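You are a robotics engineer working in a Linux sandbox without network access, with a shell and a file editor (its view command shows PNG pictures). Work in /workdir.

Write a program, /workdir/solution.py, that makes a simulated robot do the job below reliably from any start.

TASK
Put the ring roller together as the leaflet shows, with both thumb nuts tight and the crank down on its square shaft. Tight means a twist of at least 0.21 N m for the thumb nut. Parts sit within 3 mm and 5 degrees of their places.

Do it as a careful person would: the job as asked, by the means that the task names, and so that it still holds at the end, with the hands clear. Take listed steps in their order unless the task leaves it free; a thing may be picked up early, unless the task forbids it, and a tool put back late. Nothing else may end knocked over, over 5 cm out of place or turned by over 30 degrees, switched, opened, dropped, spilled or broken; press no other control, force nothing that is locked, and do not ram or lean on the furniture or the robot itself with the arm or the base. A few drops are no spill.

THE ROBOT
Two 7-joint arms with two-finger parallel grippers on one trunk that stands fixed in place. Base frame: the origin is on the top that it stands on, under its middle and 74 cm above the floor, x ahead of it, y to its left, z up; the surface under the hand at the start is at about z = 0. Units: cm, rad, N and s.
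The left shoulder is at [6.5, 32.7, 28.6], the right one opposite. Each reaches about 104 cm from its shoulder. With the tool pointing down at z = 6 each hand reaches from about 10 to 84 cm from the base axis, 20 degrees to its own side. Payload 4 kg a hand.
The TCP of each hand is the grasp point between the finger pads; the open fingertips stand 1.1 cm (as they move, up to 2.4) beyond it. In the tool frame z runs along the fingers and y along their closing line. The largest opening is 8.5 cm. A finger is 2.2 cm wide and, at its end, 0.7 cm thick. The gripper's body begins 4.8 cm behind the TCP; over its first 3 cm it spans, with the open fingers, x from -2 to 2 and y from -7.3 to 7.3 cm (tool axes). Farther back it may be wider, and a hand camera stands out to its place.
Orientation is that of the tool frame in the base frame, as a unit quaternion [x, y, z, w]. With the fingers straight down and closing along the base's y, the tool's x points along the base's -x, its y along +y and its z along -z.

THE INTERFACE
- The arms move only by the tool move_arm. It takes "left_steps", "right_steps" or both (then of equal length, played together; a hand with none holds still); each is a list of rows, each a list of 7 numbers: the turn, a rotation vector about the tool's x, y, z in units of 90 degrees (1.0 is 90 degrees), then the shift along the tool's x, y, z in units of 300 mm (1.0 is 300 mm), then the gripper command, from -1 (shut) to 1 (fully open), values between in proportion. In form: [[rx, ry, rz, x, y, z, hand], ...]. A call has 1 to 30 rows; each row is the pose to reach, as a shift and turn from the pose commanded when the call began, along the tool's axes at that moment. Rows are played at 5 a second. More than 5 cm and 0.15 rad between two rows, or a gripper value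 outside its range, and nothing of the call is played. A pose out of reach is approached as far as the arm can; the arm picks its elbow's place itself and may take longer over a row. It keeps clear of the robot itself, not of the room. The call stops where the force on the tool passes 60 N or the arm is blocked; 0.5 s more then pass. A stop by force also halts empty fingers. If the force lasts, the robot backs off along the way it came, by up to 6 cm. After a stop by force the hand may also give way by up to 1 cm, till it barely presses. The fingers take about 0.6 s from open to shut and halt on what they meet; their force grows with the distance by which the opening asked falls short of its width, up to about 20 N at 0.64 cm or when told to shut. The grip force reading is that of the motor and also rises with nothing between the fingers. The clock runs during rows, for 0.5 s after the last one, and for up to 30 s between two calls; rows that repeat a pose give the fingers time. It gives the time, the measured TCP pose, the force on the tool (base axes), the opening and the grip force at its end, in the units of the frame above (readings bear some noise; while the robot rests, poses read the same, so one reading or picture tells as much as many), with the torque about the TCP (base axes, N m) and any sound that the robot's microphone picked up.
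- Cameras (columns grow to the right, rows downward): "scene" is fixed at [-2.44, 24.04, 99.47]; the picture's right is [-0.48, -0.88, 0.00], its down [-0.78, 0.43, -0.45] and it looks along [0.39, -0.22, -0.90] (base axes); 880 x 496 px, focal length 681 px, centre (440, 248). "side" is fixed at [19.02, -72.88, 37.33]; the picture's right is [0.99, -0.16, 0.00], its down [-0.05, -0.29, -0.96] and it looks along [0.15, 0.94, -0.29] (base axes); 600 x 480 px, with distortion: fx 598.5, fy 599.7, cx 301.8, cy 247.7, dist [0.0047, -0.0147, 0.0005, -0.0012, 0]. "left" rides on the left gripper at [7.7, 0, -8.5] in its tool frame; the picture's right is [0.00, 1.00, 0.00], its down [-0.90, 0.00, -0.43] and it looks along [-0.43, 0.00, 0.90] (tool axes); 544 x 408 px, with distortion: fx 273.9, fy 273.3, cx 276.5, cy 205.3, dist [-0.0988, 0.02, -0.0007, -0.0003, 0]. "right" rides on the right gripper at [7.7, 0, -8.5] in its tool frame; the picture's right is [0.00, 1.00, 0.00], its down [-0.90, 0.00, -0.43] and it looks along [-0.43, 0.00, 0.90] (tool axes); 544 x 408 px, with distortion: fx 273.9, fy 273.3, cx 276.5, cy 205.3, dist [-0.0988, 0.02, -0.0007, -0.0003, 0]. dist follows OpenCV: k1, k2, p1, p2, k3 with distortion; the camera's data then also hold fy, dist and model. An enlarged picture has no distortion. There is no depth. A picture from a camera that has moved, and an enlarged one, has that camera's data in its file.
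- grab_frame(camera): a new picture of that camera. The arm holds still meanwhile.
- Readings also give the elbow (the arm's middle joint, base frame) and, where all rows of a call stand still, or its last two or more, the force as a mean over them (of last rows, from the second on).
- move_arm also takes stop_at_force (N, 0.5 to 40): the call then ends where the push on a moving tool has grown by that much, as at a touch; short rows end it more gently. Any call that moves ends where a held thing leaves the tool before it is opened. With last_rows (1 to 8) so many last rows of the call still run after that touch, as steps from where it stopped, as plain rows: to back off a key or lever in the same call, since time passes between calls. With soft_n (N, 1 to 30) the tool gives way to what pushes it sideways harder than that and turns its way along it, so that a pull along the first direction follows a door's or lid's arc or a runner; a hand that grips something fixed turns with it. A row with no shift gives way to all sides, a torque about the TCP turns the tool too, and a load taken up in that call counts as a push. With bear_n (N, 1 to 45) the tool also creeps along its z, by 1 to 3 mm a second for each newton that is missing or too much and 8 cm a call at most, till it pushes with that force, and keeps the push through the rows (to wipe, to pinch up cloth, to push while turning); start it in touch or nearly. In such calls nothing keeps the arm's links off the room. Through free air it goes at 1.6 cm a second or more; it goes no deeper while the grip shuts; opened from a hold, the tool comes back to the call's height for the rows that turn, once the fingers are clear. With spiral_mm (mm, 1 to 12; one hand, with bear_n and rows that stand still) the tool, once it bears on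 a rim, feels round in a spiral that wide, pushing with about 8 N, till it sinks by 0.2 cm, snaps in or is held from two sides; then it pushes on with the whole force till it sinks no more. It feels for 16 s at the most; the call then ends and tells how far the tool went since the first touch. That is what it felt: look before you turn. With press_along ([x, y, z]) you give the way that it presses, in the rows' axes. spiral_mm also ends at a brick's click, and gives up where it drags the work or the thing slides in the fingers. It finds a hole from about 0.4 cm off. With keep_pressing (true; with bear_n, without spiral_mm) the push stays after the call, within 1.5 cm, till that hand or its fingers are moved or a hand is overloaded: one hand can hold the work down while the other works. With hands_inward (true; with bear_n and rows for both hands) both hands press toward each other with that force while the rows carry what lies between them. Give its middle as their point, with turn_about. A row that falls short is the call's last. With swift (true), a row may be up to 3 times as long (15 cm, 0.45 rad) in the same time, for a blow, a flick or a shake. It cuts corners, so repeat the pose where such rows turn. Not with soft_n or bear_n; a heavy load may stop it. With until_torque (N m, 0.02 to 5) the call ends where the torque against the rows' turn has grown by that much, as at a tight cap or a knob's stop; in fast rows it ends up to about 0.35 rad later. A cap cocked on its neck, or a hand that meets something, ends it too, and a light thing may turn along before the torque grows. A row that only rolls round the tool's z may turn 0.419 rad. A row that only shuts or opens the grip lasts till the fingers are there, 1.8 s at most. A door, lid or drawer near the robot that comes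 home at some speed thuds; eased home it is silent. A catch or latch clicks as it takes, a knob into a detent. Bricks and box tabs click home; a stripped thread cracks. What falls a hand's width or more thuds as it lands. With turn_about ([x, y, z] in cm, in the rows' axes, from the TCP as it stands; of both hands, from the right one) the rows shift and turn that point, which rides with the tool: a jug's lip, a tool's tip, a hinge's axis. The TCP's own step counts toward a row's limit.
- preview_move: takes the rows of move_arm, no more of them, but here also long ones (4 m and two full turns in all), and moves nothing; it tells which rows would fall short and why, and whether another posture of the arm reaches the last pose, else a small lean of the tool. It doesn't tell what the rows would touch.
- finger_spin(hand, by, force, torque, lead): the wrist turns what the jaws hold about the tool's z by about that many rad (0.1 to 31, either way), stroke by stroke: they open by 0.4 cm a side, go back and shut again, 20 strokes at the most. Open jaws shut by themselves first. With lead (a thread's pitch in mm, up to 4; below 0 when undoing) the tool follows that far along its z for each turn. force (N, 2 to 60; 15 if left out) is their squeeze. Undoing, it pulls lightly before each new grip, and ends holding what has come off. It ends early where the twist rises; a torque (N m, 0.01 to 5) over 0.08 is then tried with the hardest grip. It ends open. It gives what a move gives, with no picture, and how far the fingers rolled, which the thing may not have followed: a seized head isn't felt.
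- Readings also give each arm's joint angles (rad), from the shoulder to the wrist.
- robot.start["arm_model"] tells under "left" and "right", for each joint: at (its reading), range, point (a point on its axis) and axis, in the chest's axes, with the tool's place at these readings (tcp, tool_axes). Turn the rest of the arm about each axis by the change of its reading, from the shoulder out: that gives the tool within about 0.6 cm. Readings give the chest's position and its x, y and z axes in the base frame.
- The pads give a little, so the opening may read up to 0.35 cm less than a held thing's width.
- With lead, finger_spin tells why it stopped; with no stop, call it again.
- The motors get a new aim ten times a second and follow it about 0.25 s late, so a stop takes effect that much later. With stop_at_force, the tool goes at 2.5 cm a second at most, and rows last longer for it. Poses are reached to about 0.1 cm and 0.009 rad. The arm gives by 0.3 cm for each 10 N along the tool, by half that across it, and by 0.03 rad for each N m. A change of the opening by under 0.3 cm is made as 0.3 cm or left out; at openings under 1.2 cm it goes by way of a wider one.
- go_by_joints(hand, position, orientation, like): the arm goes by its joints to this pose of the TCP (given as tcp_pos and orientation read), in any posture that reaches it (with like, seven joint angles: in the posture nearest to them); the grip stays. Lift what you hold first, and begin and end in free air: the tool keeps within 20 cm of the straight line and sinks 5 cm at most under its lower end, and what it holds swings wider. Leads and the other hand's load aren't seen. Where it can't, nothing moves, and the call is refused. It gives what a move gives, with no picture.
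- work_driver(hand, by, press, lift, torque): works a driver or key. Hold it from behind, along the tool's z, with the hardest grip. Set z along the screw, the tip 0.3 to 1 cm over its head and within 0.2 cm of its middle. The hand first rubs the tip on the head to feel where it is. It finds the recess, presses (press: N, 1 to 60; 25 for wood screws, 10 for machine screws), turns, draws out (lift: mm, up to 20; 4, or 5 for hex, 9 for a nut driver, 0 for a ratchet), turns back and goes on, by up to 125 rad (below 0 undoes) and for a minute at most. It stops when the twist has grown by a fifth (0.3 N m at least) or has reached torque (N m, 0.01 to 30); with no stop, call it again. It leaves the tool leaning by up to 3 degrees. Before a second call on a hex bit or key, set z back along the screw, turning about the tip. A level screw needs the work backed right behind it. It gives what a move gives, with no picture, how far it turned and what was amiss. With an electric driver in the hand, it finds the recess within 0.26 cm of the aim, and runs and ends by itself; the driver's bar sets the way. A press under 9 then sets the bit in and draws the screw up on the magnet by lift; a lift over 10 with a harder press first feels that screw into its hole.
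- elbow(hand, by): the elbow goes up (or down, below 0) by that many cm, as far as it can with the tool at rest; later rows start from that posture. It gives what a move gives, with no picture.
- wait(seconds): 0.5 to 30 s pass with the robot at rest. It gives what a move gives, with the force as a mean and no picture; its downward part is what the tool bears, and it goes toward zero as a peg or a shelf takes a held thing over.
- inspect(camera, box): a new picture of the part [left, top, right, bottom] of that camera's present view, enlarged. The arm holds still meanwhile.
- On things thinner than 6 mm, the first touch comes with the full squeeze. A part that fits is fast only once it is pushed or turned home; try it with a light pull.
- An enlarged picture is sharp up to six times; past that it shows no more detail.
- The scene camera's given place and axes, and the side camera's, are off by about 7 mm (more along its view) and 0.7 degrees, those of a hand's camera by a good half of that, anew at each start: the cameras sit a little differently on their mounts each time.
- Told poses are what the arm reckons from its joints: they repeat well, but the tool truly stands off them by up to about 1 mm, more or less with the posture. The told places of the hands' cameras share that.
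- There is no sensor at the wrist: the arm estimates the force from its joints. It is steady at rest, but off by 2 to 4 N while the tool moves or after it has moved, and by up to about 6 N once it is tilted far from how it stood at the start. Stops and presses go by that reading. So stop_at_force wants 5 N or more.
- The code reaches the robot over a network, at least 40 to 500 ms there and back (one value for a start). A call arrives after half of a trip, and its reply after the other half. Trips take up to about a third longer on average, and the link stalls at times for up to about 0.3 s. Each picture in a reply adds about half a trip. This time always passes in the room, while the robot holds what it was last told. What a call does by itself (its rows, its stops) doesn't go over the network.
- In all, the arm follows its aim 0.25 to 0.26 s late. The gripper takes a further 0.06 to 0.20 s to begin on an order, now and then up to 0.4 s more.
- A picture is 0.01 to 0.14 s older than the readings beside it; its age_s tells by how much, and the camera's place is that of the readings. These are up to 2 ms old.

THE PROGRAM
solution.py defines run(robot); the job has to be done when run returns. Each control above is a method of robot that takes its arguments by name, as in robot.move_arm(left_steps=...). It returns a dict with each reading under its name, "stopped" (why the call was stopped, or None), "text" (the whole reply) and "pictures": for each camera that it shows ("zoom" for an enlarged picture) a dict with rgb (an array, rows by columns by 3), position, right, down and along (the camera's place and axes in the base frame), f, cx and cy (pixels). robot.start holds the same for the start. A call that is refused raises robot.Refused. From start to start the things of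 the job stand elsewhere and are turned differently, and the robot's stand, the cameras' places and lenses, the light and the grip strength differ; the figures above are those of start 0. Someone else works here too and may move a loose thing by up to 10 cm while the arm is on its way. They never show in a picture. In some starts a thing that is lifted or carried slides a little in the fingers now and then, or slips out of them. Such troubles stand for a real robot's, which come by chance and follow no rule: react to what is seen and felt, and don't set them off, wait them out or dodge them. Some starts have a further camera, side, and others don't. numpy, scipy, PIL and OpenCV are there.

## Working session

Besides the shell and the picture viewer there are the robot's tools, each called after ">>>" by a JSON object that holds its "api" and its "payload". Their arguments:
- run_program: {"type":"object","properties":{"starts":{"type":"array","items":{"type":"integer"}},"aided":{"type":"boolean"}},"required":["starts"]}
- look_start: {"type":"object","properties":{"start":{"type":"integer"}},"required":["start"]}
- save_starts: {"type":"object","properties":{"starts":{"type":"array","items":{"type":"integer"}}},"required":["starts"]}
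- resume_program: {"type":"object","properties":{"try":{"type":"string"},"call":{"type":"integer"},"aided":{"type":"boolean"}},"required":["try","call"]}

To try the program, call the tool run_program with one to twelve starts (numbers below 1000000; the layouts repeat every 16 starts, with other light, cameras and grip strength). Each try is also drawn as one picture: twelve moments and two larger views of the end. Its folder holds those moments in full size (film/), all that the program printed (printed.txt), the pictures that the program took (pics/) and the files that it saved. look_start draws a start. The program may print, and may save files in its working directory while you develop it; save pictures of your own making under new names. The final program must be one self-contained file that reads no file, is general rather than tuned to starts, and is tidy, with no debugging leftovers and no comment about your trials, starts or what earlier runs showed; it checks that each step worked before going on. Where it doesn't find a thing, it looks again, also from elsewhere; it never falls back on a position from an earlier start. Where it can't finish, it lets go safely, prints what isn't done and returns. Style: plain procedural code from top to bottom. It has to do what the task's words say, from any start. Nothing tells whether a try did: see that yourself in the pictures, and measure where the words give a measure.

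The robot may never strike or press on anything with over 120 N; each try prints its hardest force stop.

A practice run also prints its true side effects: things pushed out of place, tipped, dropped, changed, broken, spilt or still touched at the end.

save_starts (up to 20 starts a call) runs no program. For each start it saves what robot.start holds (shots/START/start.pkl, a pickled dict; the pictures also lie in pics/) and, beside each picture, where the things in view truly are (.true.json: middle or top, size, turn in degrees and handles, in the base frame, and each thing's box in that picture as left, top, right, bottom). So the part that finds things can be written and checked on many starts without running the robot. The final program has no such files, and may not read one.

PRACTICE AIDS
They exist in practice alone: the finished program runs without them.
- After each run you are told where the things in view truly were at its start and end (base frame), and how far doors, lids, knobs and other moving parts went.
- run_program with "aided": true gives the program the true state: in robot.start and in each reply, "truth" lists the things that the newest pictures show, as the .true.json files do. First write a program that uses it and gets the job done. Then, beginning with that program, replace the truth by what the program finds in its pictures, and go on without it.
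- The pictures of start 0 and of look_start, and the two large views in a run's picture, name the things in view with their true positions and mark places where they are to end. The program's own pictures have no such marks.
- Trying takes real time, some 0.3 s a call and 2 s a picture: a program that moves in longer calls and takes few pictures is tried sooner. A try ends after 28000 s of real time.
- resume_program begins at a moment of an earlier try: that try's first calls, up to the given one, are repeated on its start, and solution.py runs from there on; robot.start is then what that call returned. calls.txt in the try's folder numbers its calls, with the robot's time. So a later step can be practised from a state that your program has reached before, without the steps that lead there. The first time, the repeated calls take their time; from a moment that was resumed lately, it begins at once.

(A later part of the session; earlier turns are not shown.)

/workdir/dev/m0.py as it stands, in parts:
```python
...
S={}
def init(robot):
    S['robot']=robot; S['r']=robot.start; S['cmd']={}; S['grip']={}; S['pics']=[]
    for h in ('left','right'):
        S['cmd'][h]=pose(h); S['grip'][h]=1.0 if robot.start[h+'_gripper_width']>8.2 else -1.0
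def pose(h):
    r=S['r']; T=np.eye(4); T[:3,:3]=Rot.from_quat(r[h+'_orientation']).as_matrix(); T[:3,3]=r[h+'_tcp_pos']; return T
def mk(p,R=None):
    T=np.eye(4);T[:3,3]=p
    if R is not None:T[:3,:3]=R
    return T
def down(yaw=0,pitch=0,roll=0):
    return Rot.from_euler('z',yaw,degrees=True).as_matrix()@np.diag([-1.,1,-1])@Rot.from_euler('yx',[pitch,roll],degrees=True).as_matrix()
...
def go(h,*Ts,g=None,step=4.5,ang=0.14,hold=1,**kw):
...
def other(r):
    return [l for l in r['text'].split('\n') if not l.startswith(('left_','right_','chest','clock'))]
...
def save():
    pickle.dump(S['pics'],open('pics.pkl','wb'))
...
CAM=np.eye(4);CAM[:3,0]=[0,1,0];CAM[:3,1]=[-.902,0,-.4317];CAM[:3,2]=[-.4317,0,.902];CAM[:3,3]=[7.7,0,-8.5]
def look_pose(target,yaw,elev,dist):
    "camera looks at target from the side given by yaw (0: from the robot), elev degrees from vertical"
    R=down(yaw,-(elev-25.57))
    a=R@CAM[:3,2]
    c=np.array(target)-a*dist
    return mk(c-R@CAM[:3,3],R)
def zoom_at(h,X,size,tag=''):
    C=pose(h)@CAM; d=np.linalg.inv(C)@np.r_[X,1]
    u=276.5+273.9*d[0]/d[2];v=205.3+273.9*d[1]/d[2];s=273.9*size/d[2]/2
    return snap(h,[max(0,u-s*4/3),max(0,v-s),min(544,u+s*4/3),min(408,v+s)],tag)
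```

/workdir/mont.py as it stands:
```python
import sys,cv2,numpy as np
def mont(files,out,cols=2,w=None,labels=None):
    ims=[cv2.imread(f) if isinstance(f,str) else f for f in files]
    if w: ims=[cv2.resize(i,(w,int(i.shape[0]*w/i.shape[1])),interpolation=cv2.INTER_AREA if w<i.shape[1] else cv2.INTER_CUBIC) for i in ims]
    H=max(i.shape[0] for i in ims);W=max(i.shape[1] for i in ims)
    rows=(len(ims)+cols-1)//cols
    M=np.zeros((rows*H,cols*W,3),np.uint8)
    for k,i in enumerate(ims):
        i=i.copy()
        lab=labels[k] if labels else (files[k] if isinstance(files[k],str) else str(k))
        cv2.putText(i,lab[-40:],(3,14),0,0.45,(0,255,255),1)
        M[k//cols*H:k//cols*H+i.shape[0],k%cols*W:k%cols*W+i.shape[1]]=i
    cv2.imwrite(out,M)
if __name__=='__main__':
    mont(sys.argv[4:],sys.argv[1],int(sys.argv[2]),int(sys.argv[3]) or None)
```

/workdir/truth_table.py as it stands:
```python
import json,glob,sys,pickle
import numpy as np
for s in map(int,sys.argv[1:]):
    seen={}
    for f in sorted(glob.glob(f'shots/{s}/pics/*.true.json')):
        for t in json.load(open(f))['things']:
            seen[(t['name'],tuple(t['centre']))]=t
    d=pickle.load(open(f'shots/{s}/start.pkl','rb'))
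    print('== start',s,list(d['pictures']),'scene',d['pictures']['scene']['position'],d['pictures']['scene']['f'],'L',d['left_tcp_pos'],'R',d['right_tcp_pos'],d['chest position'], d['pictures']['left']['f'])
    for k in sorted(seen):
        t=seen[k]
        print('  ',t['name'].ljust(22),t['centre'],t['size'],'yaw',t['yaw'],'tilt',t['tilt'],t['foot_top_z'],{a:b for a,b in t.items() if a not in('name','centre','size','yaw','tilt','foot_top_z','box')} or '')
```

View /workdir/v/a.png

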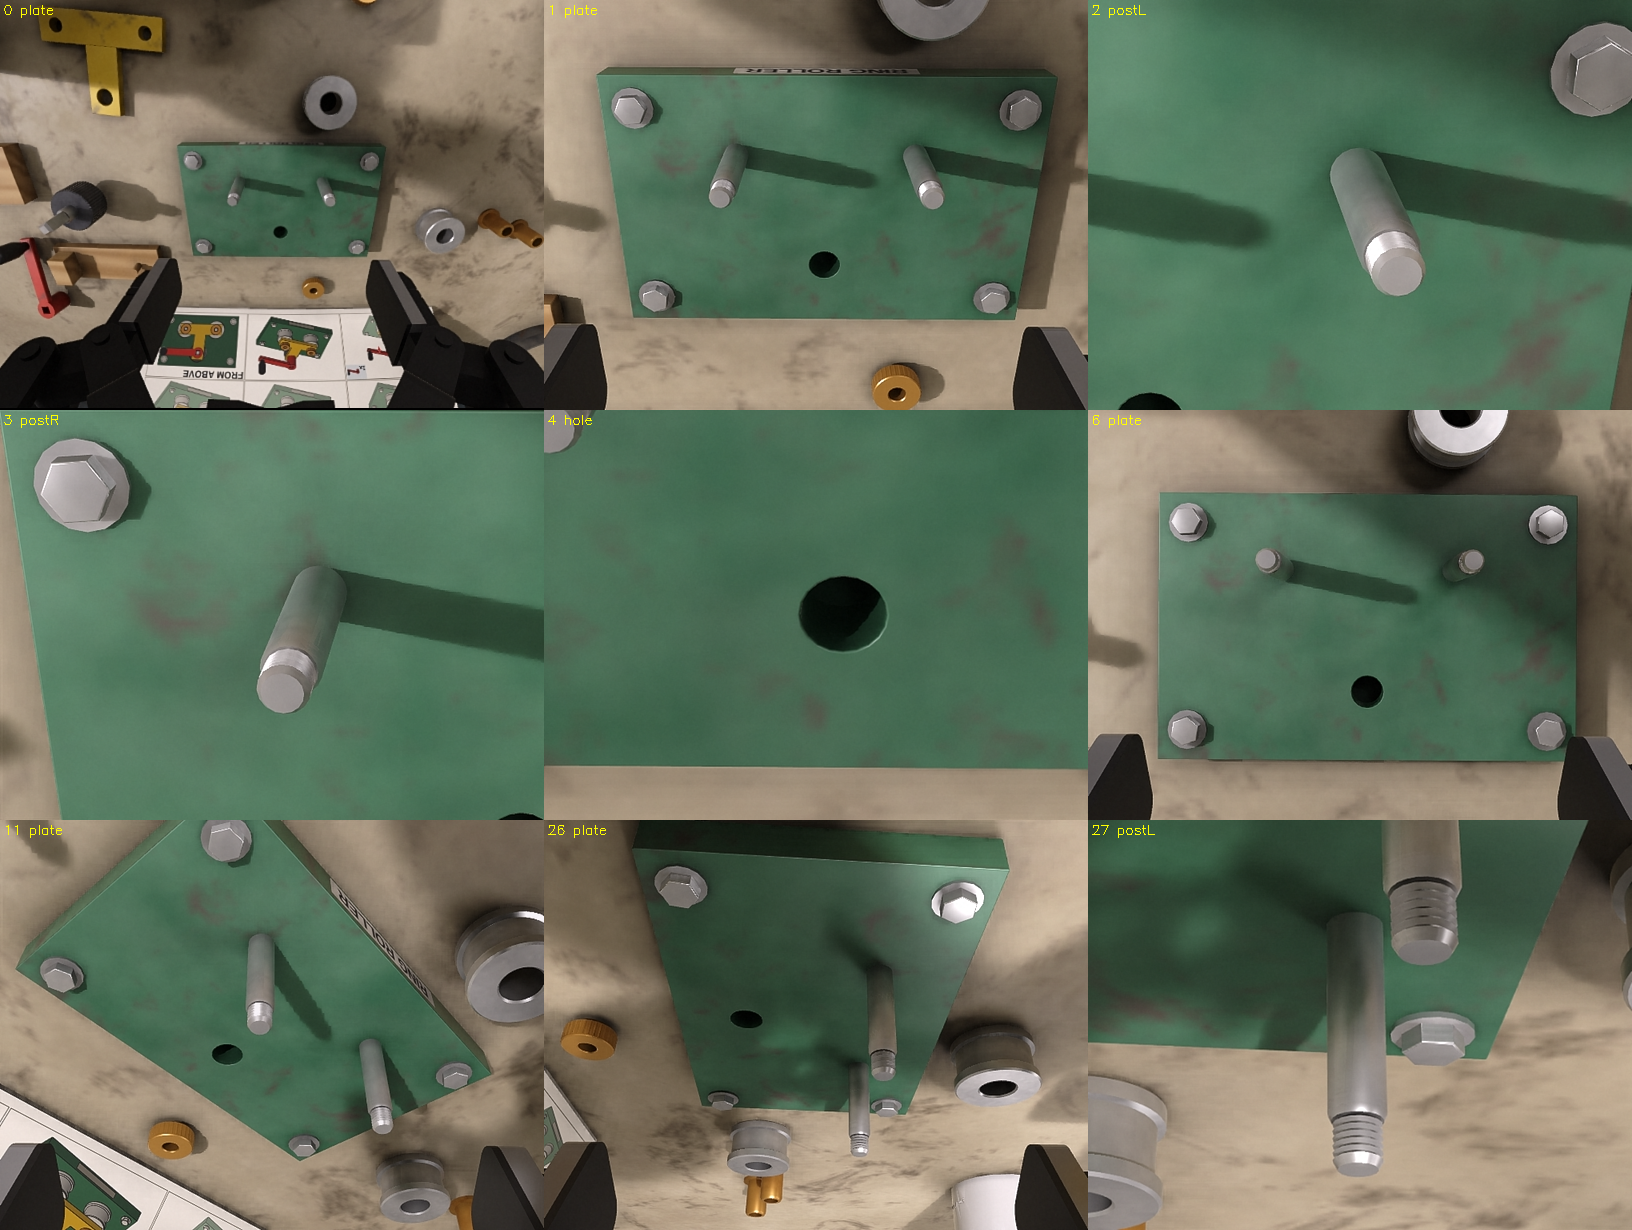

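View /workdir/v/b.png

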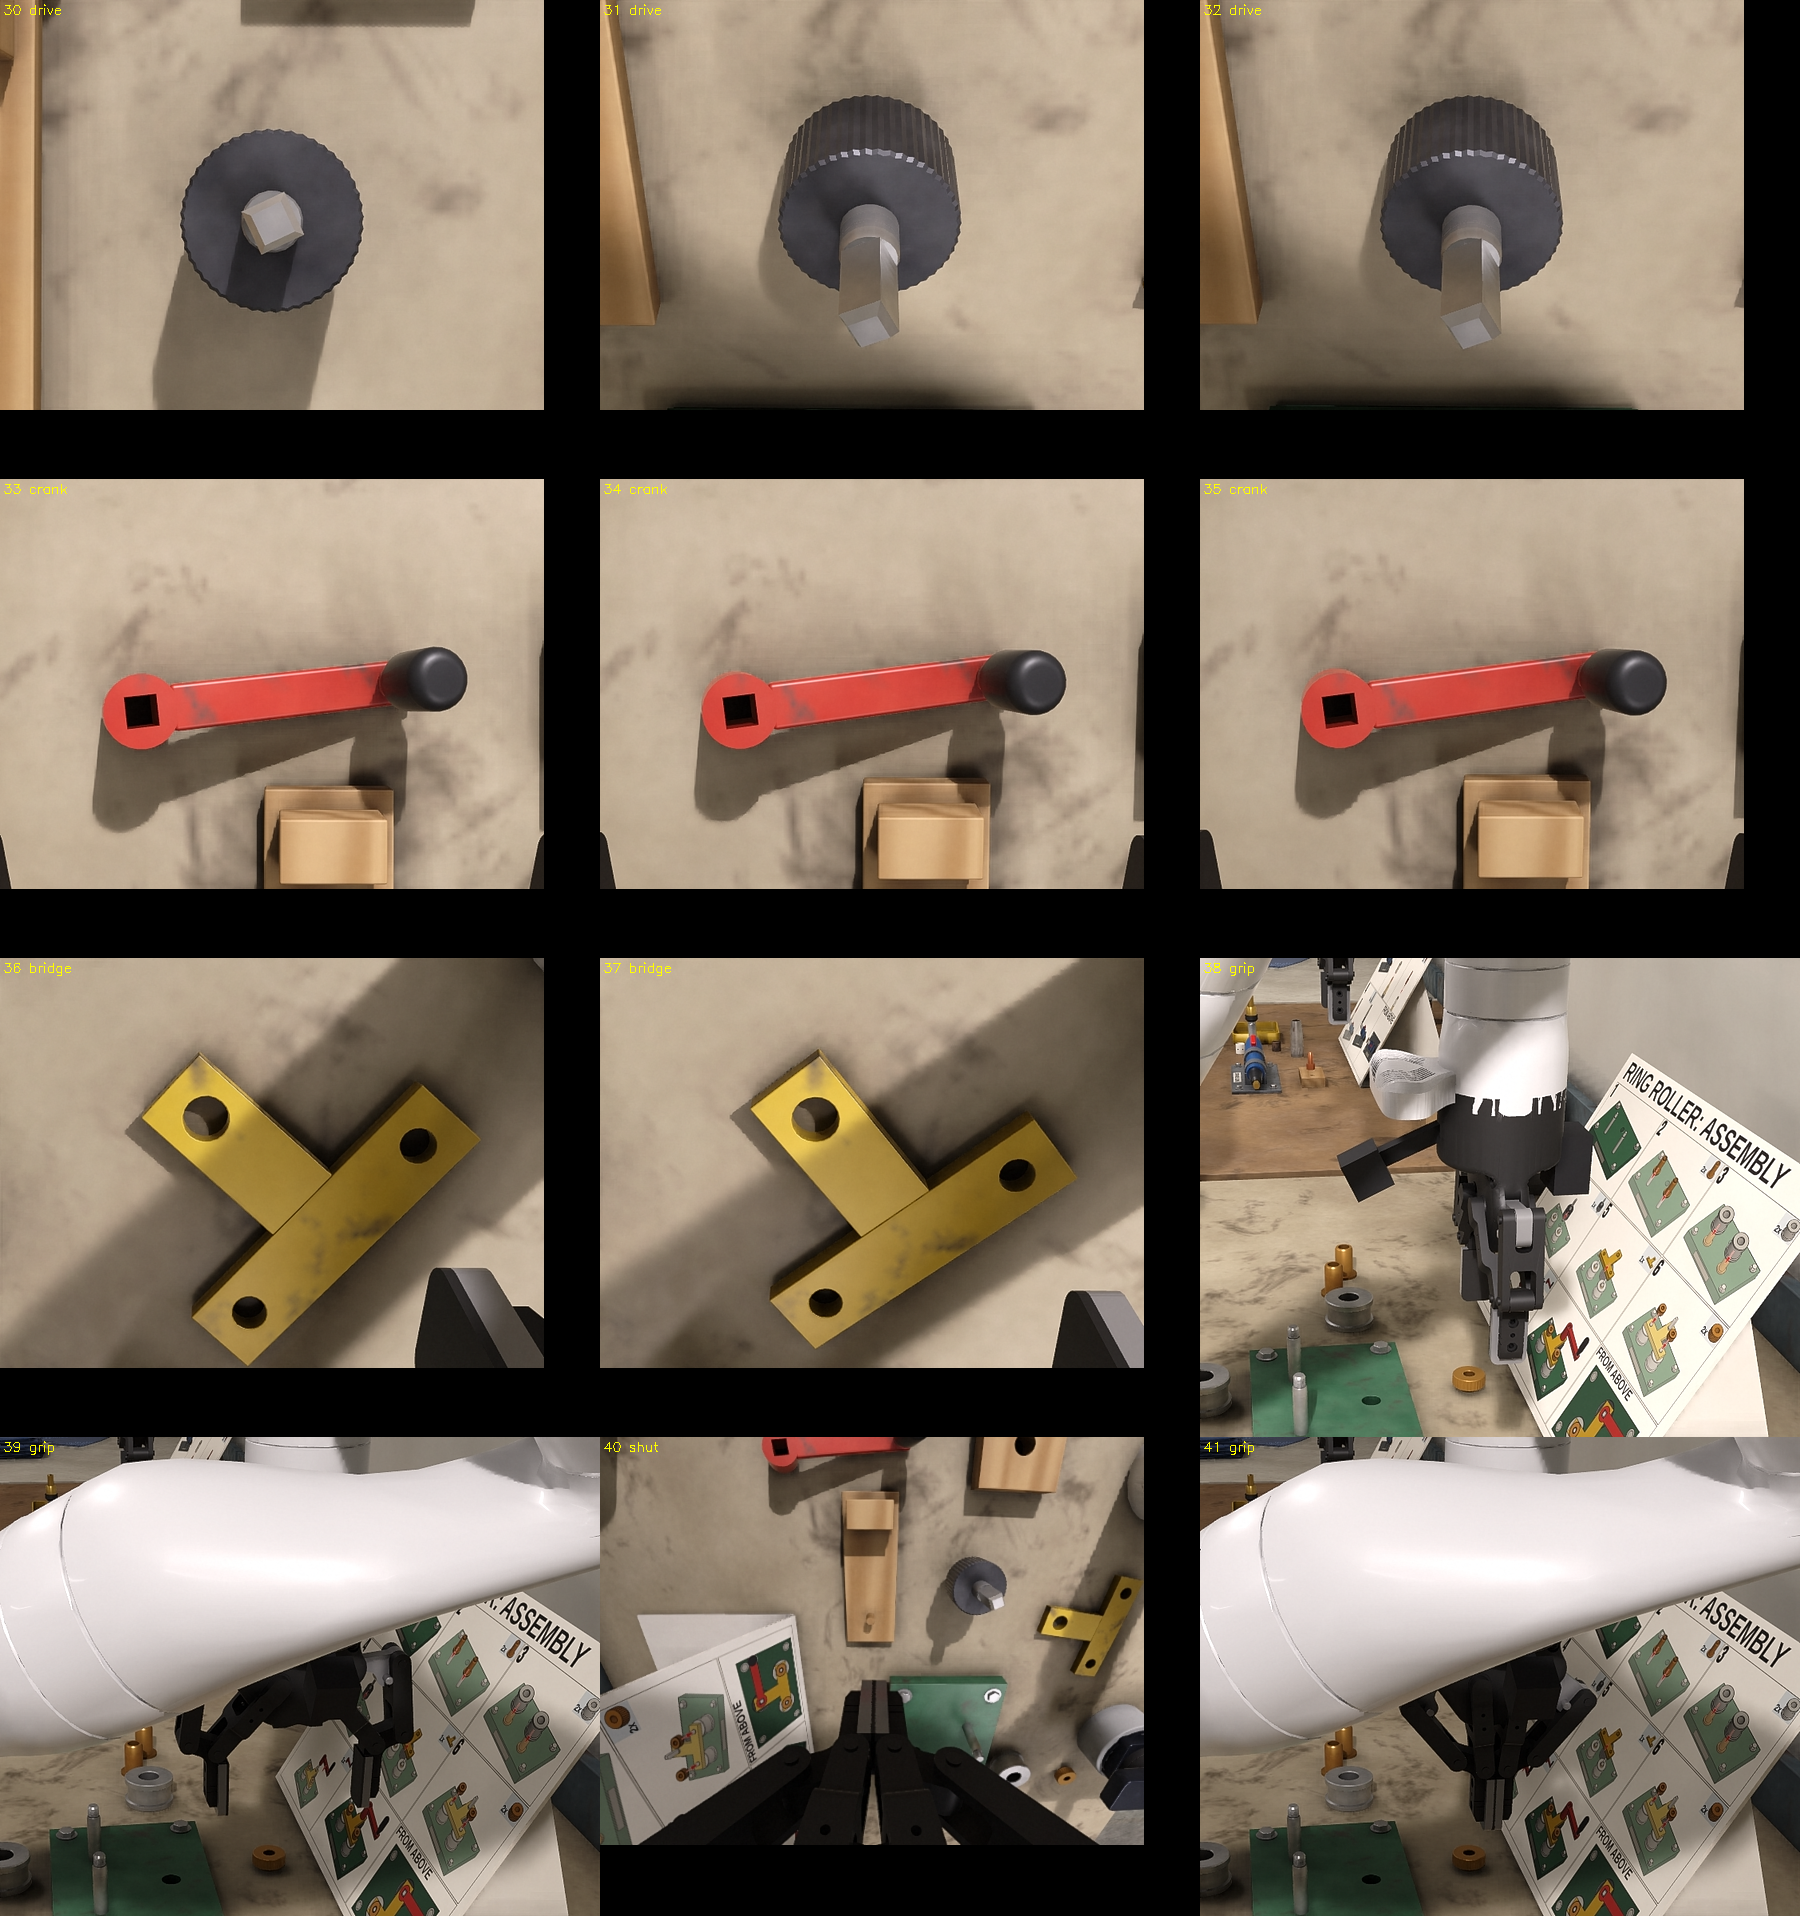

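View /workdir/v/c.png

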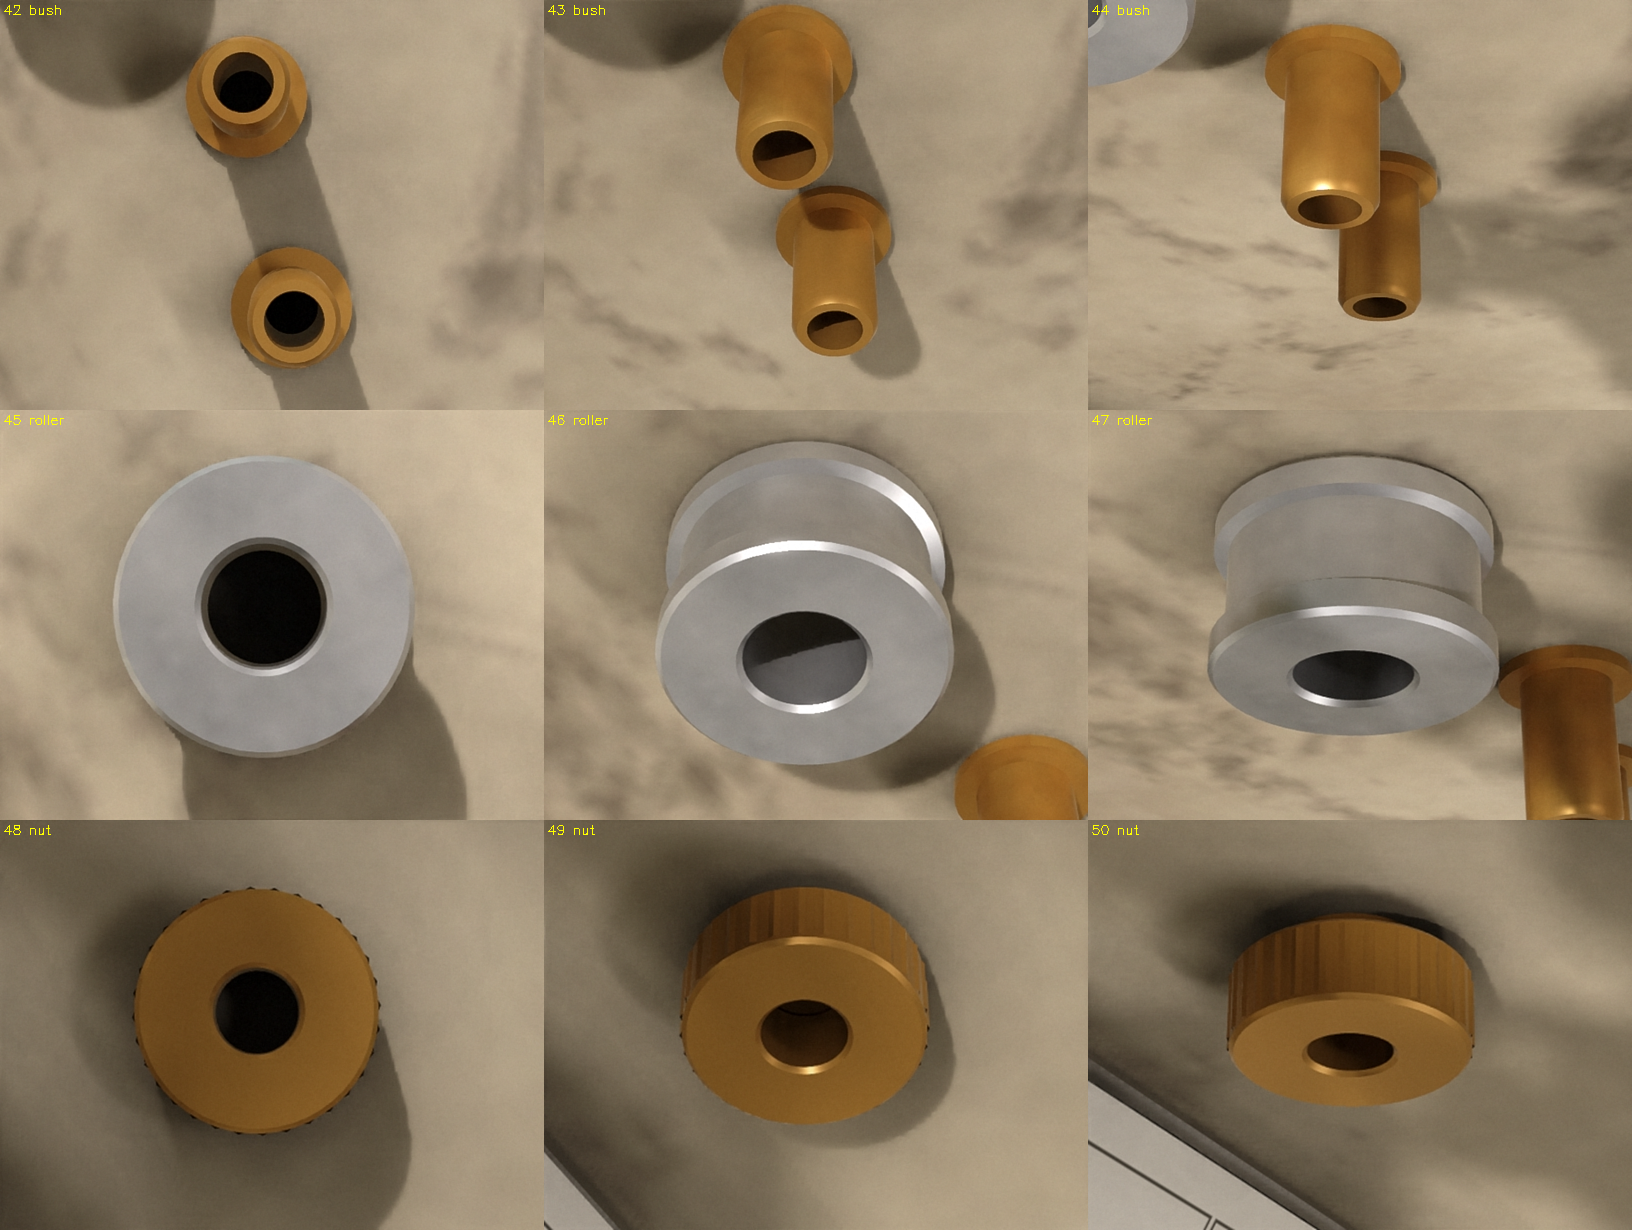

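```bash
cd /workdir
python3 - <<'E'
import pickle,numpy as np
from scipy.spatial.transform import Rotation as Rot
np.set_printoptions(precision=3,suppress=True)
for s in (0,3,14):
  d=pickle.load(open(f'shots/{s}/start.pkl','rb'))
  for h in ('left','right'):
    m=d['arm_model'][h]
    T=np.eye(4);pts=[];axs=[]
    for a,p,q in zip(m['axis'],m['point'],m['at']):
        a=np.array(a)/np.linalg.norm(a);p=np.array(p)
        pts.append(T[:3,:3]@p+T[:3,3]);axs.append(T[:3,:3]@a)
        R=Rot.from_rotvec(-a*q).as_matrix();M=np.eye(4);M[:3,:3]=R;M[:3,3]=p-R@p;T=T@M
    print(s,h);print(np.c_[pts,axs]);print(T[:3,:3]@m['tcp']+T[:3,3]);print(np.array(m['tool_axes'])@T[:3,:3].T)
for s in range(16):
  d=pickle.load(open(f'shots/{s}/start.pkl','rb'))
  print(s,d['left_joint angles'],d['left_orientation'],d['right_joint angles'],d['right_orientation'],d['arm_model']['left']['point'][0],d['pictures']['side']['position'])
E
```

```text
0 left
[[  6.     33.    -12.83    0.      0.     -1.   ]
 [  5.998  33.533   0.      0.      1.      0.   ]
 [  6.005  34.178  21.042   0.     -0.      1.   ]
 [  6.004  33.538  42.082   0.      1.      0.   ]
 [  6.01   32.896  62.922   0.     -0.      1.   ]
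 [  6.008  32.881  73.522   0.      1.      0.   ]
 [  6.012  32.861  90.272   0.     -0.      1.   ]]
[  6.008  32.863 104.472]
[[-1.  0.  0.]
 [-0. -1. -0.]
 [ 0. -0.  1.]]
0 right
[[  6.    -33.    -12.83    0.      0.      1.   ]
 [  6.001 -33.541   0.      0.      1.      0.   ]
 [  6.    -34.171  21.04    0.     -0.     -1.   ]
 [  5.996 -33.543  42.076  -0.      1.      0.   ]
 [  5.996 -32.899  62.912  -0.     -0.     -1.   ]
 [  5.994 -32.887  73.51   -0.      1.     -0.   ]
 [  5.989 -32.864  90.25    0.     -0.     -1.   ]]
[  5.987 -32.862 104.46 ]
[[-1. -0. -0.]
 [ 0. -1.  0.]
 [-0.  0.  1.]]
3 left
[[  6.     33.    -12.83    0.      0.     -1.   ]
 [  5.995  33.536   0.      0.      1.      0.   ]
 [  5.997  34.18   21.04   -0.      0.      1.   ]
 [  6.003  33.54   42.085   0.      1.     -0.   ]
 [  6.012  32.905  62.923   0.      0.      1.   ]
 [  6.014  32.882  73.518   0.      1.     -0.   ]
 [  6.015  32.872  90.258   0.      0.      1.   ]]
[  6.018  32.878 104.468]
[[-1.  0.  0.]
 [-0. -1.  0.]
 [ 0.  0.  1.]]
3 right
[[  6.    -33.    -12.83    0.      0.      1.   ]
 [  6.002 -33.535   0.      0.      1.      0.   ]
 [  5.994 -34.17   21.041   0.      0.     -1.   ]
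 [  5.989 -33.54   42.078  -0.      1.      0.   ]
 [  5.99  -32.901  62.932  -0.      0.     -1.   ]
 [  5.991 -32.884  73.521  -0.      1.      0.   ]
 [  5.988 -32.867  90.261  -0.      0.     -1.   ]]
[  5.981 -32.863 104.471]
[[-1. -0.  0.]
 [ 0. -1. -0.]
 [ 0. -0.  1.]]
14 left
[[  6.     33.    -12.83    0.      0.     -1.   ]
 [  6.     33.533   0.     -0.      1.      0.   ]
 [  5.999  34.173  21.042   0.      0.      1.   ]
 [  6.002  33.535  42.076   0.      1.     -0.   ]
 [  5.999  32.898  62.916   0.     -0.      1.   ]
 [  5.997  32.885  73.513   0.      1.     -0.   ]
 [  5.999  32.859  90.263   0.      0.      1.   ]]
[  5.999  32.858 104.463]
[[-1.  0.  0.]
 [-0. -1.  0.]
 [ 0.  0.  1.]]
14 right
[[  6.    -33.    -12.83    0.      0.      1.   ]
 [  5.994 -33.535   0.      0.      1.      0.   ]
 [  6.001 -34.178  21.045   0.     -0.     -1.   ]
 [  5.993 -33.535  42.084   0.      1.     -0.   ]
 [  6.    -32.898  62.931   0.     -0.     -1.   ]
 [  5.993 -32.877  73.522   0.      1.     -0.   ]
 [  5.997 -32.859  90.272  -0.     -0.     -1.   ]]
[  5.996 -32.854 104.472]
[[-1.  0.  0.]
 [-0. -1.  0.]
 [ 0.  0.  1.]]
0 [2.105, -0.475, 1.346, 1.695, 0.464, 1.559, 2.353] [0.0, 1.0, 0.0, 0.002] [0.202, 0.433, -0.527, 1.45, 0.22, 1.318, 2.398] [0.0, 1.0, 0.0, 0.0] [6.0, 33.0, -12.83] [ 19.02 -72.88  37.33]
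1 [-0.016, 0.098, -0.314, 1.625, 0.031, 1.426, 2.84] [0.0, 1.0, 0.001, -0.001] [0.274, 0.391, -0.412, 1.377, 0.155, 1.405, 2.459] [-0.001, 1.0, 0.0, 0.0] [6.0, 33.0, -12.83] [ 67.27 -67.6   53.97]
2 [-0.14, 0.545, -0.771, 1.4, 0.379, 1.346, 2.501] [0.0, 1.0, -0.001, 0.001] [-0.101, 0.349, -0.759, 1.532, 0.244, 1.356, 2.461] [-0.001, 1.0, 0.0, 0.0] [6.0, 33.0, -12.83] [-61.89 135.79  60.11]
3 [-0.141, 0.243, -0.674, 1.489, 0.152, 1.463, 2.606] [-0.001, 1.0, 0.0, 0.0] [0.36, 0.164, -0.332, 1.522, 0.054, 1.464, 2.449] [-0.001, 1.0, 0.0, 0.0] [6.0, 33.0, -12.83] [58.13 76.44 39.79]
4 [1.051, 0.389, 1.529, 1.784, -0.4, 1.356, -2.578] [-0.001, 1.0, 0.0, 0.001] [0.667, 0.297, -0.112, 1.461, 0.033, 1.386, 2.361] [-0.001, 1.0, 0.0, 0.0] [6.0, 33.0, -12.83] [12.21 87.54 40.05]
5 [-0.005, 0.037, 0.342, 1.639, -0.012, 1.466, -2.791] [0.001, 1.0, 0.0, 0.0] [0.871, 0.445, -0.003, 1.314, 0.002, 1.384, 2.267] [0.0, 1.0, 0.0, 0.0] [6.0, 33.0, -12.83] [ 16.71 -69.3   50.21]
6 [-0.234, 0.447, -0.707, 1.503, 0.295, 1.302, 2.635] [-0.001, 1.0, 0.0, -0.001] [0.387, 0.162, -0.305, 1.466, 0.049, 1.52, 2.45] [-0.001, 1.0, 0.0, 0.0] [6.0, 33.0, -12.83] [ 57.07 -72.85  50.59]
7 [0.567, 0.473, -0.155, 1.021, 0.072, 1.651, 2.44] [-0.001, 1.0, 0.0, 0.0] [0.351, 0.476, 1.004, 1.478, -0.403, 1.405, -2.475] [0.0, 1.0, -0.001, 0.001] [6.0, 33.0, -12.83] [ 21.63 -91.95  57.72]
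8 [0.429, 0.374, 0.836, 1.545, -0.281, 1.347, -2.707] [0.0, 1.0, 0.0, 0.0] [0.764, 0.288, 0.014, 1.325, -0.005, 1.531, 2.391] [0.0, 1.0, 0.0, 0.0] [6.0, 33.0, -12.83] [-5.84 86.38 51.68]
9 [-0.134, 0.119, 0.408, 1.606, -0.047, 1.428, -2.595] [0.0, 1.0, 0.0, 0.0] [0.801, 0.648, -0.009, 0.918, 0.005, 1.576, 2.334] [0.0, 1.0, 0.0, 0.0] [6.0, 33.0, -12.83] [-36.61  97.46  40.23]
10 [-0.007, 0.225, -0.463, 1.637, 0.103, 1.304, 2.669] [-0.001, 1.0, 0.0, 0.0] [-0.047, 0.33, -0.705, 1.438, 0.215, 1.45, 2.485] [-0.001, 1.0, 0.0, 0.0] [6.0, 33.0, -12.83] [ 19.96 -82.36  50.29]
11 [0.038, 0.185, 0.539, 1.745, -0.099, 1.239, -2.616] [0.0, 1.0, 0.0, 0.0] [0.826, 0.335, 0.049, 1.251, -0.016, 1.559, 2.361] [0.001, 1.0, -0.001, 0.0] [6.0, 33.0, -12.83] [-83.73 -82.88  77.81]
12 [-0.773, 0.457, -1.571, 1.576, 0.457, 1.566, 2.342] [-0.001, 1.0, -0.001, 0.001] [0.066, 0.408, -0.625, 1.548, 0.246, 1.265, 2.414] [0.0, 1.0, 0.0, -0.001] [6.0, 33.0, -12.83] [51.54 71.31 48.13]
13 [0.431, 0.22, -0.312, 1.511, 0.068, 1.421, 2.395] [0.0, 1.0, 0.0, 0.0] [-0.592, 0.552, -1.04, 1.527, 0.48, 1.34, 2.642] [0.002, 1.0, 0.001, 0.0] [6.0, 33.0, -12.83] [ 22.56 -76.68  56.43]
14 [0.88, 0.67, 0.129, 1.025, -0.08, 1.452, 2.374] [0.0, 1.0, 0.0, 0.0] [-0.351, 0.347, 0.37, 1.573, -0.129, 1.25, -2.398] [0.0, 1.0, 0.001, -0.001] [6.0, 33.0, -12.83] [  93.26 -102.72   36.58]
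15 [-0.737, 0.291, -0.976, 1.623, 0.248, 1.358, 2.868] [0.0, 1.0, 0.001, 0.0] [0.648, 0.279, -0.115, 1.468, 0.033, 1.396, 2.375] [0.0, 1.0, 0.0, 0.001] [6.0, 33.0, -12.83] [ 5.16 94.46 45.6 ]
```

```bash
cd /workdir; cat >> dev/m0.py <<'E'
L1,L2,L3=42.08,31.44,30.95
SH={'left':np.array([6,33,28.57]),'right':np.array([6,-33,28.57])}
def ik(h,T):
    R=T[:3,:3]; d=T[:3,3]-L3*R[:,2]-SH[h]; D=np.linalg.norm(d); az=np.arctan2(d[1],d[0])
    q4=np.pi-np.arccos(np.clip((L1**2+L2**2-D*D)/(2*L1*L2),-1,1))
    q2=np.arctan2(np.hypot(d[0],d[1]),d[2])-np.arccos(np.clip((L1**2+D*D-L2**2)/(2*L1*D),-1,1))
    M=Rot.from_euler('ZY',[az,q2+q4]).as_matrix().T@R@np.diag([-1,-1,1.])
    s=1 if M[0,2]>=0 else -1
    return np.array([az,q2,0,q4,np.arctan2(s*M[1,2],s*M[0,2]),s*np.arccos(np.clip(M[2,2],-1,1)),np.arctan2(s*M[2,1],-s*M[2,0])])
SG={'left':np.array([-1,1,1,1,1,1,1]),'right':np.array([1,1,-1,1,-1,1,-1])}
def fkR(q):
    return (Rot.from_euler('ZYZ',q[:3])*Rot.from_euler('YZY',q[3:6])*Rot.from_euler('z',q[6]+np.pi)).as_matrix()
def travel(h,B,**kw):
    A=S['cmd'][h]; qa=ik(h,A);qb=ik(h,B)
    n=int(max(np.abs(qa-qb).sum()/0.5,np.linalg.norm(A[:3,3]-B[:3,3])/10))+1
    return go(h,*[mk(A[:3,3]+(B[:3,3]-A[:3,3])*k/n,fkR(qa+(qb-qa)*k/n)) for k in range(1,n+1)],**kw)
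def rep(h,tag=''):
    r=S['r']; e=S['cmd'][h]; p=pose(h)
    print(tag,h,'model',ik(h,p).round(2),'real',(np.array(r[h+'_joint angles'])*SG[h]).round(2),'elbow',r[h+'_elbow'],'err',(p[:3,3]-e[:3,3]).round(2),Rot.from_matrix(p[:3,:3]@e[:3,:3].T).as_rotvec().round(3),'F',r[h+'_force'],'t',r['clock'])
E
cat > solution.py <<'E'
import sys,time; sys.path.insert(0,'/workdir/dev')
from m0 import *
np.set_printoptions(suppress=True,linewidth=200)
def run(robot):
    init(robot); t0=time.time()
    travel('left',mk([20,65,30],down(180)));rep('left')
    rng=np.random.default_rng(1)
    h='right'
    for i in range(22):
        while True:
            T=mk([rng.uniform(18,40),rng.uniform(-55,20),rng.uniform(14,22)],down(rng.uniform(0,360),rng.choice([0,0,rng.uniform(-45,45)])))
            q=ik(h,T)
            if abs(q[6])<2.7 and .4<q[3]<2.35 and abs(q[5])<1.9 and np.linalg.norm(T[:2,3]-SH[h][:2])>25: break
        travel(h,T); rep(h,str(i))
        if i%5==4:
            S['r']=robot.elbow(hand=h,by=20); rep(h,'elbow');print(other(S['r']))
    print('real',time.time()-t0); t0=time.time()
    tr={t['name']:t for t in robot.start['truth']}
    for name,sz in (('knurled drive roller',11),('crank',15),('crank rest',18),('roller rest',10)):
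        c=tr[name]['centre']
        az=np.degrees(np.arctan2(c[1]+33,c[0]-6))
        for yaw,el in ((180,0),(180,35),(90,35),(270,35)):
            T=look_pose(c,yaw+az,el,30)
            q=ik(h,T)
            if q[3]>2.45 or abs(q[5])>2 or (T@CAM)[0,3]>50: continue
            travel(h,T); rep(h,name)
            zoom_at(h,c,sz,name)
    print('real',time.time()-t0); t0=time.time()
    travel(h,mk([35,-15,14],down(180)));rep(h)
    R=down(270,-50); travel('left',mk([35,18,18],R));rep('left')
    for g in (1,0.2,-0.4,-1):
        go(h,mk([35,-15,14],down(90)),g=g,hold=4); zoom_at('left',[35,-15,19],20,'w%.2f'%S['r']['right_gripper_width'])
    go(h,mk([35,-15,14],down(180)),g=-1,hold=4); zoom_at('left',[35,-15,24],28,'w%.2f'%S['r']['right_gripper_width'])
    save()
E
```

```text
(no output)
```

>>> {"api": "run_program", "payload": {"starts": [0,13], "aided": true}}

```text
start 0: the program ran to its end; ended at 212 s after 79 calls; force stops 0; side effects: none; picture: runs/006_start0/film.png
truly, at the start (base frame, cm): bronze bush middle [38.4, 34.3, 1.8], turned 13.0 degrees; grooved roller middle [18.1, 6.7, 1.5], turned 41.0 degrees; bronze bush middle [38.5, 23.0, 1.8], turned 132.0 degrees; grooved roller middle [26.6, 23.5, 1.5], turned 37.0 degrees; knurled drive roller middle [17.9, -2.4, 2.5], turned 85.0 degrees; bridge plate middle [14.1, -14.9, 0.5], turned 9.0 degrees; crank middle [41.8, -17.6, 5.1], turned -112.0 degrees; thumb nut middle [35.0, 43.5, 0.8], turned -82.0 degrees; thumb nut middle [18.0, 15.1, 0.8], turned 177.0 degrees; crank rest middle [40.2, -14.0, 1.8], turned -58.0 degrees; leaflet middle [60.5, 13.5, 13.3], turned -82.0 degrees; roller rest middle [27.5, -29.0, 1.1], turned -90.0 degrees; grease tin middle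 [67.0, -36.0, 4.3], turned -102.0 degrees
truly, at the end (base frame, cm): bronze bush middle [38.4, 34.3, 1.8], turned 13.0 degrees; grooved roller middle [18.1, 6.7, 1.5], turned 41.0 degrees; bronze bush middle [38.5, 23.0, 1.8], turned 132.0 degrees; grooved roller middle [26.6, 23.5, 1.5], turned 37.0 degrees; knurled drive roller middle [17.9, -2.4, 2.5], turned 85.0 degrees; bridge plate middle [14.1, -14.9, 0.5], turned 9.0 degrees; crank middle [41.8, -17.6, 5.1], turned -112.0 degrees; thumb nut middle [35.0, 43.5, 0.8], turned -82.0 degrees; thumb nut middle [18.0, 15.1, 0.8], turned 177.0 degrees; crank rest middle [40.2, -14.0, 1.8], turned -58.0 degrees; roller rest middle [27.5, -29.0, 1.1], turned -90.0 degrees; leaflet middle [60.5, 13.5, 13.3], turned -82.0 degrees; grease tin middle [67.0, -36.0, 4.3], turned -102.0 degrees
 0.37  0.87  1.95 -0.48  1.09 -0.75] elbow [15.6, -21.79, 67.98] err [ 0.03 -0.07  0.02] [ 0.002 -0.003  0.002] F [-0.6, -0.6, 0.3] t 127.0
crank right model [ 0.4  -0.07  0.    2.27  0.    0.49  0.  ] real [ 0.05 -0.07  0.33  2.26  0.08  0.5  -0.08] elbow [3.01, -33.71, 70.51] err [-0.    0.   -0.01] [ 0.004  0.001 -0.005] F [-0.3, -0.5, -1.4] t 135.0
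crank right model [0.08 0.33 0.   1.75 0.17 1.12 1.17] real [-0.03  0.34  0.14  1.74  0.12  1.12  1.21] elbow [19.89, -33.91, 68.32] err [-0.03 -0.01 -0.06] [-0.002  0.002 -0.002] F [1.1, 0.1, 0.4] t 139.5
crank right model [ 0.73  0.33  0.    1.75 -0.17  1.12 -1.17] real [ 0.16  0.45  0.82  1.73 -0.5   1.23 -0.84] elbow [23.9, -30.8, 66.6] err [-0.06  0.04  0.  ] [0.002 0.003 0.001] F [0.1, -1.7, 0.7] t 147.7
crank rest right model [ 0.51 -0.    0.    2.34  0.    0.35  0.  ] real [-0.11  0.02  0.61  2.33 -0.01  0.35  0.  ] elbow [6.31, -33.71, 70.71] err [-0.02  0.03  0.02] [ 0.001  0.001 -0.001] F [-0.2, 0.6, -0.5] t 152.3
crank rest right model [0.18 0.38 0.   1.8  0.18 1.02 1.14] real [-0.04  0.39  0.29  1.8   0.06  1.01  1.26] elbow [22.0, -34.08, 67.5] err [-0.03  0.08 -0.02] [ 0.002 -0.003  0.003] F [-0.8, -1.3, 0.8] t 156.9
crank rest right model [ 0.84  0.38  0.    1.8  -0.18  1.03 -1.15] real [ 0.19  0.57  0.97  1.78 -0.65  1.21 -0.69] elbow [28.01, -29.59, 64.29] err [-0.03  0.08 -0.03] [0.    0.002 0.003] F [0.8, -0.8, -1.7] t 165.1
roller rest right model [ 0.18  0.26  0.    2.    0.    1.04 -0.  ] real [-0.26  0.32  0.55  1.99 -0.17  1.05  0.2 ] elbow [18.3, -36.89, 68.68] err [-0.01  0.05 -0.03] [0.001 0.    0.001] F [0.7, -0.1, 0.0] t 170.0
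roller rest right model [-0.36  0.06  0.    2.26  0.17  0.91  0.92] real [-0.52  0.07  0.17  2.26  0.16  0.91  0.93] elbow [8.0, -34.8, 70.61] err [-0.02  0.07  0.  ] [-0.004  0.    -0.002] F [0.7, 0.0, 0.8] t 174.7
roller rest right model [ 0.74  0.06  0.    2.26 -0.18  0.91 -0.91] real [-0.06  0.13  0.86  2.24 -0.29  0.94 -0.77] elbow [10.9, -34.1, 70.41] err [-0.05  0.07 -0.06] [-0.002 -0.     0.005] F [-0.8, -1.3, -0.1] t 182.9
real 264.4418375492096
 right model [0.56 0.32 0.   2.1  0.   0.72 0.55] real [ 0.22  0.36  0.43  2.09 -0.22  0.74  0.78] elbow [20.31, -30.49, 68.11] err [-0.06  0.04 -0.03] [ 0.    -0.     0.004] F [0.8, -0.9, 0.3] t 187.6
 left model [ 0.29  0.44  0.    2.3  -1.01  1.05 -0.45] real [-2.11 -0.63  2.21  2.32 -0.61  0.68 -0.87] elbow [19.79, 53.1, 62.92] err [-0.04 -0.02  0.01] [-0.003 -0.001 -0.001] F [-1.9, 3.1, -3.3] t 193.6

start 13: the program ran to its end; ended at 181 s after 77 calls; force stops 0; side effects: none; picture: runs/006_start13/film.png
truly, at the start (base frame, cm): bronze bush middle [19.6, -21.0, 1.8], turned 16.0 degrees; grooved roller middle [39.6, 41.0, 1.5], turned -113.0 degrees; bronze bush middle [27.3, 15.9, 1.8], turned 84.0 degrees; grooved roller middle [19.0, 20.5, 1.5], turned 23.0 degrees; knurled drive roller middle [24.1, -27.5, 4.5], turned -71.0 degrees; bridge plate middle [15.2, -6.3, 0.5], turned -131.0 degrees; crank middle [41.5, -14.7, 1.3], turned 64.0 degrees; thumb nut middle [33.4, 31.4, 0.8], turned 63.0 degrees; thumb nut middle [35.2, 23.3, 0.8], turned 25.0 degrees; crank rest middle [40.5, -27.5, 1.8], turned -90.0 degrees; leaflet middle [57.6, -8.3, 13.3], turned -94.0 degrees; grease tin middle [67.0, -46.0, 4.3], turned -102.0 degrees; roller rest middle [27.5, -39.0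, 1.1], turned -90.0 degrees
truly, at the end (base frame, cm): bronze bush middle [19.6, -21.0, 1.8], turned 16.0 degrees; grooved roller middle [39.6, 41.0, 1.5], turned -113.0 degrees; bronze bush middle [27.3, 15.9, 1.8], turned 84.0 degrees; grooved roller middle [19.0, 20.5, 1.5], turned 23.0 degrees; knurled drive roller middle [24.1, -27.5, 4.5], turned -71.0 degrees; bridge plate middle [15.2, -6.3, 0.5], turned -131.0 degrees; crank middle [41.5, -14.7, 1.3], turned 64.0 degrees; thumb nut middle [33.4, 31.4, 0.8], turned 63.0 degrees; thumb nut middle [35.2, 23.3, 0.8], turned 25.0 degrees; crank rest middle [40.5, -27.5, 1.8], turned -90.0 degrees; leaflet middle [57.6, -8.3, 13.3], turned -94.0 degrees; roller rest middle [27.5, -39.0, 1.1], turned -90.0 degrees; rolled steel ring middle [63.9, 42.9, 2.4], turned -79.0 degrees; rolled steel ring middle [64.0, 43.0, 0.8], turned -90.0 degrees
 0.53 -0.06  0.35  2.24 -0.14  1.05 -0.91] elbow [4.09, -34.79, 70.6] err [ 0.03 -0.02  0.03] [-0.001 -0.004  0.004] F [-0.4, -0.4, 0.2] t 110.9
crank right model [ 0.47  0.03  0.    2.34  0.01  0.33 -0.01] real [ 0.31  0.04  0.16  2.33 -0.    0.33 -0.  ] elbow [7.4, -33.11, 70.58] err [-0.04  0.   -0.01] [0.001 0.001 0.   ] F [-1.4, -1.4, -0.7] t 115.0
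crank right model [0.15 0.4  0.   1.78 0.19 1.02 1.14] real [ 0.25  0.4  -0.14  1.79  0.25  1.03  1.08] elbow [22.1, -29.5, 67.3] err [ 0.01 -0.04 -0.01] [ 0.004  0.002 -0.003] F [-1.1, -0.9, -0.1] t 118.9
crank right model [ 0.8   0.4   0.    1.79 -0.18  1.02 -1.14] real [ 0.41  0.46  0.54  1.77 -0.44  1.08 -0.9 ] elbow [23.09, -26.3, 66.4] err [0.01 0.01 0.03] [ 0.002 -0.003 -0.003] F [-0.9, -0.4, -0.8] t 126.2
crank rest right model [ 0.16 -0.11  0.    2.44 -0.    0.37  0.  ] real [-0.04 -0.1   0.17  2.43  0.08  0.37 -0.09] elbow [1.5, -33.4, 70.4] err [-0.01 -0.    0.03] [-0.001  0.001 -0.   ] F [-1.0, -1.5, 0.2] t 130.5
crank rest right model [-0.21  0.3   0.    1.92  0.19  0.99  1.1 ] real [-0.18  0.3  -0.03  1.92  0.2   0.99  1.09] elbow [18.08, -35.8, 68.81] err [0.04 0.02 0.  ] [ 0.002  0.    -0.003] F [-1.0, -0.9, -0.8] t 134.4
crank rest right model [ 0.52  0.3   0.    1.92 -0.18  0.99 -1.11] real [ 0.03  0.38  0.65  1.9  -0.42  1.06 -0.85] elbow [21.11, -33.29, 67.9] err [0.02 0.05 0.02] [-0.001  0.005  0.004] F [0.2, 0.2, 0.2] t 141.7
roller rest right model [-0.28  0.27  0.    1.99  0.    1.05 -0.  ] real [-0.37  0.28  0.12  1.98 -0.03  1.04  0.03] elbow [16.52, -37.69, 69.08] err [-0.06 -0.04  0.03] [ 0.001 -0.001 -0.002] F [-0.4, 0.4, 0.9] t 145.8
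roller rest right model [-0.81  0.07  0.    2.25  0.18  0.91  0.92] real [-0.59  0.06 -0.24  2.26  0.19  0.92  0.89] elbow [7.99, -35.0, 70.6] err [-0.02  0.01  0.03] [-0.003 -0.002  0.003] F [-2.7, 0.9, 1.2] t 149.9
roller rest right model [ 0.26  0.07  0.    2.25 -0.18  0.92 -0.92] real [-0.06  0.09  0.34  2.24 -0.21  0.92 -0.88] elbow [9.41, -33.81, 70.51] err [0.   0.01 0.03] [ 0.002  0.003 -0.001] F [-0.6, -0.2, -0.5] t 157.3
real 206.5031406879425
 right model [0.56 0.32 0.   2.09 0.   0.73 0.55] real [ 0.33  0.34  0.28  2.09 -0.14  0.73  0.7 ] elbow [19.3, -29.0, 68.3] err [-0.05  0.04  0.03] [0.    0.002 0.002] F [-1.9, 0.7, 0.3] t 160.8
 left model [ 0.29  0.43  0.    2.3  -1.01  1.04 -0.46] real [-0.01  0.45  0.4   2.31 -1.07  1.2  -0.36] elbow [24.48, 33.4, 66.42] err [-0.02 -0.02 -0.01] [ 0.002 -0.001 -0.003] F [-0.3, 1.8, 1.2] t 166.4
```

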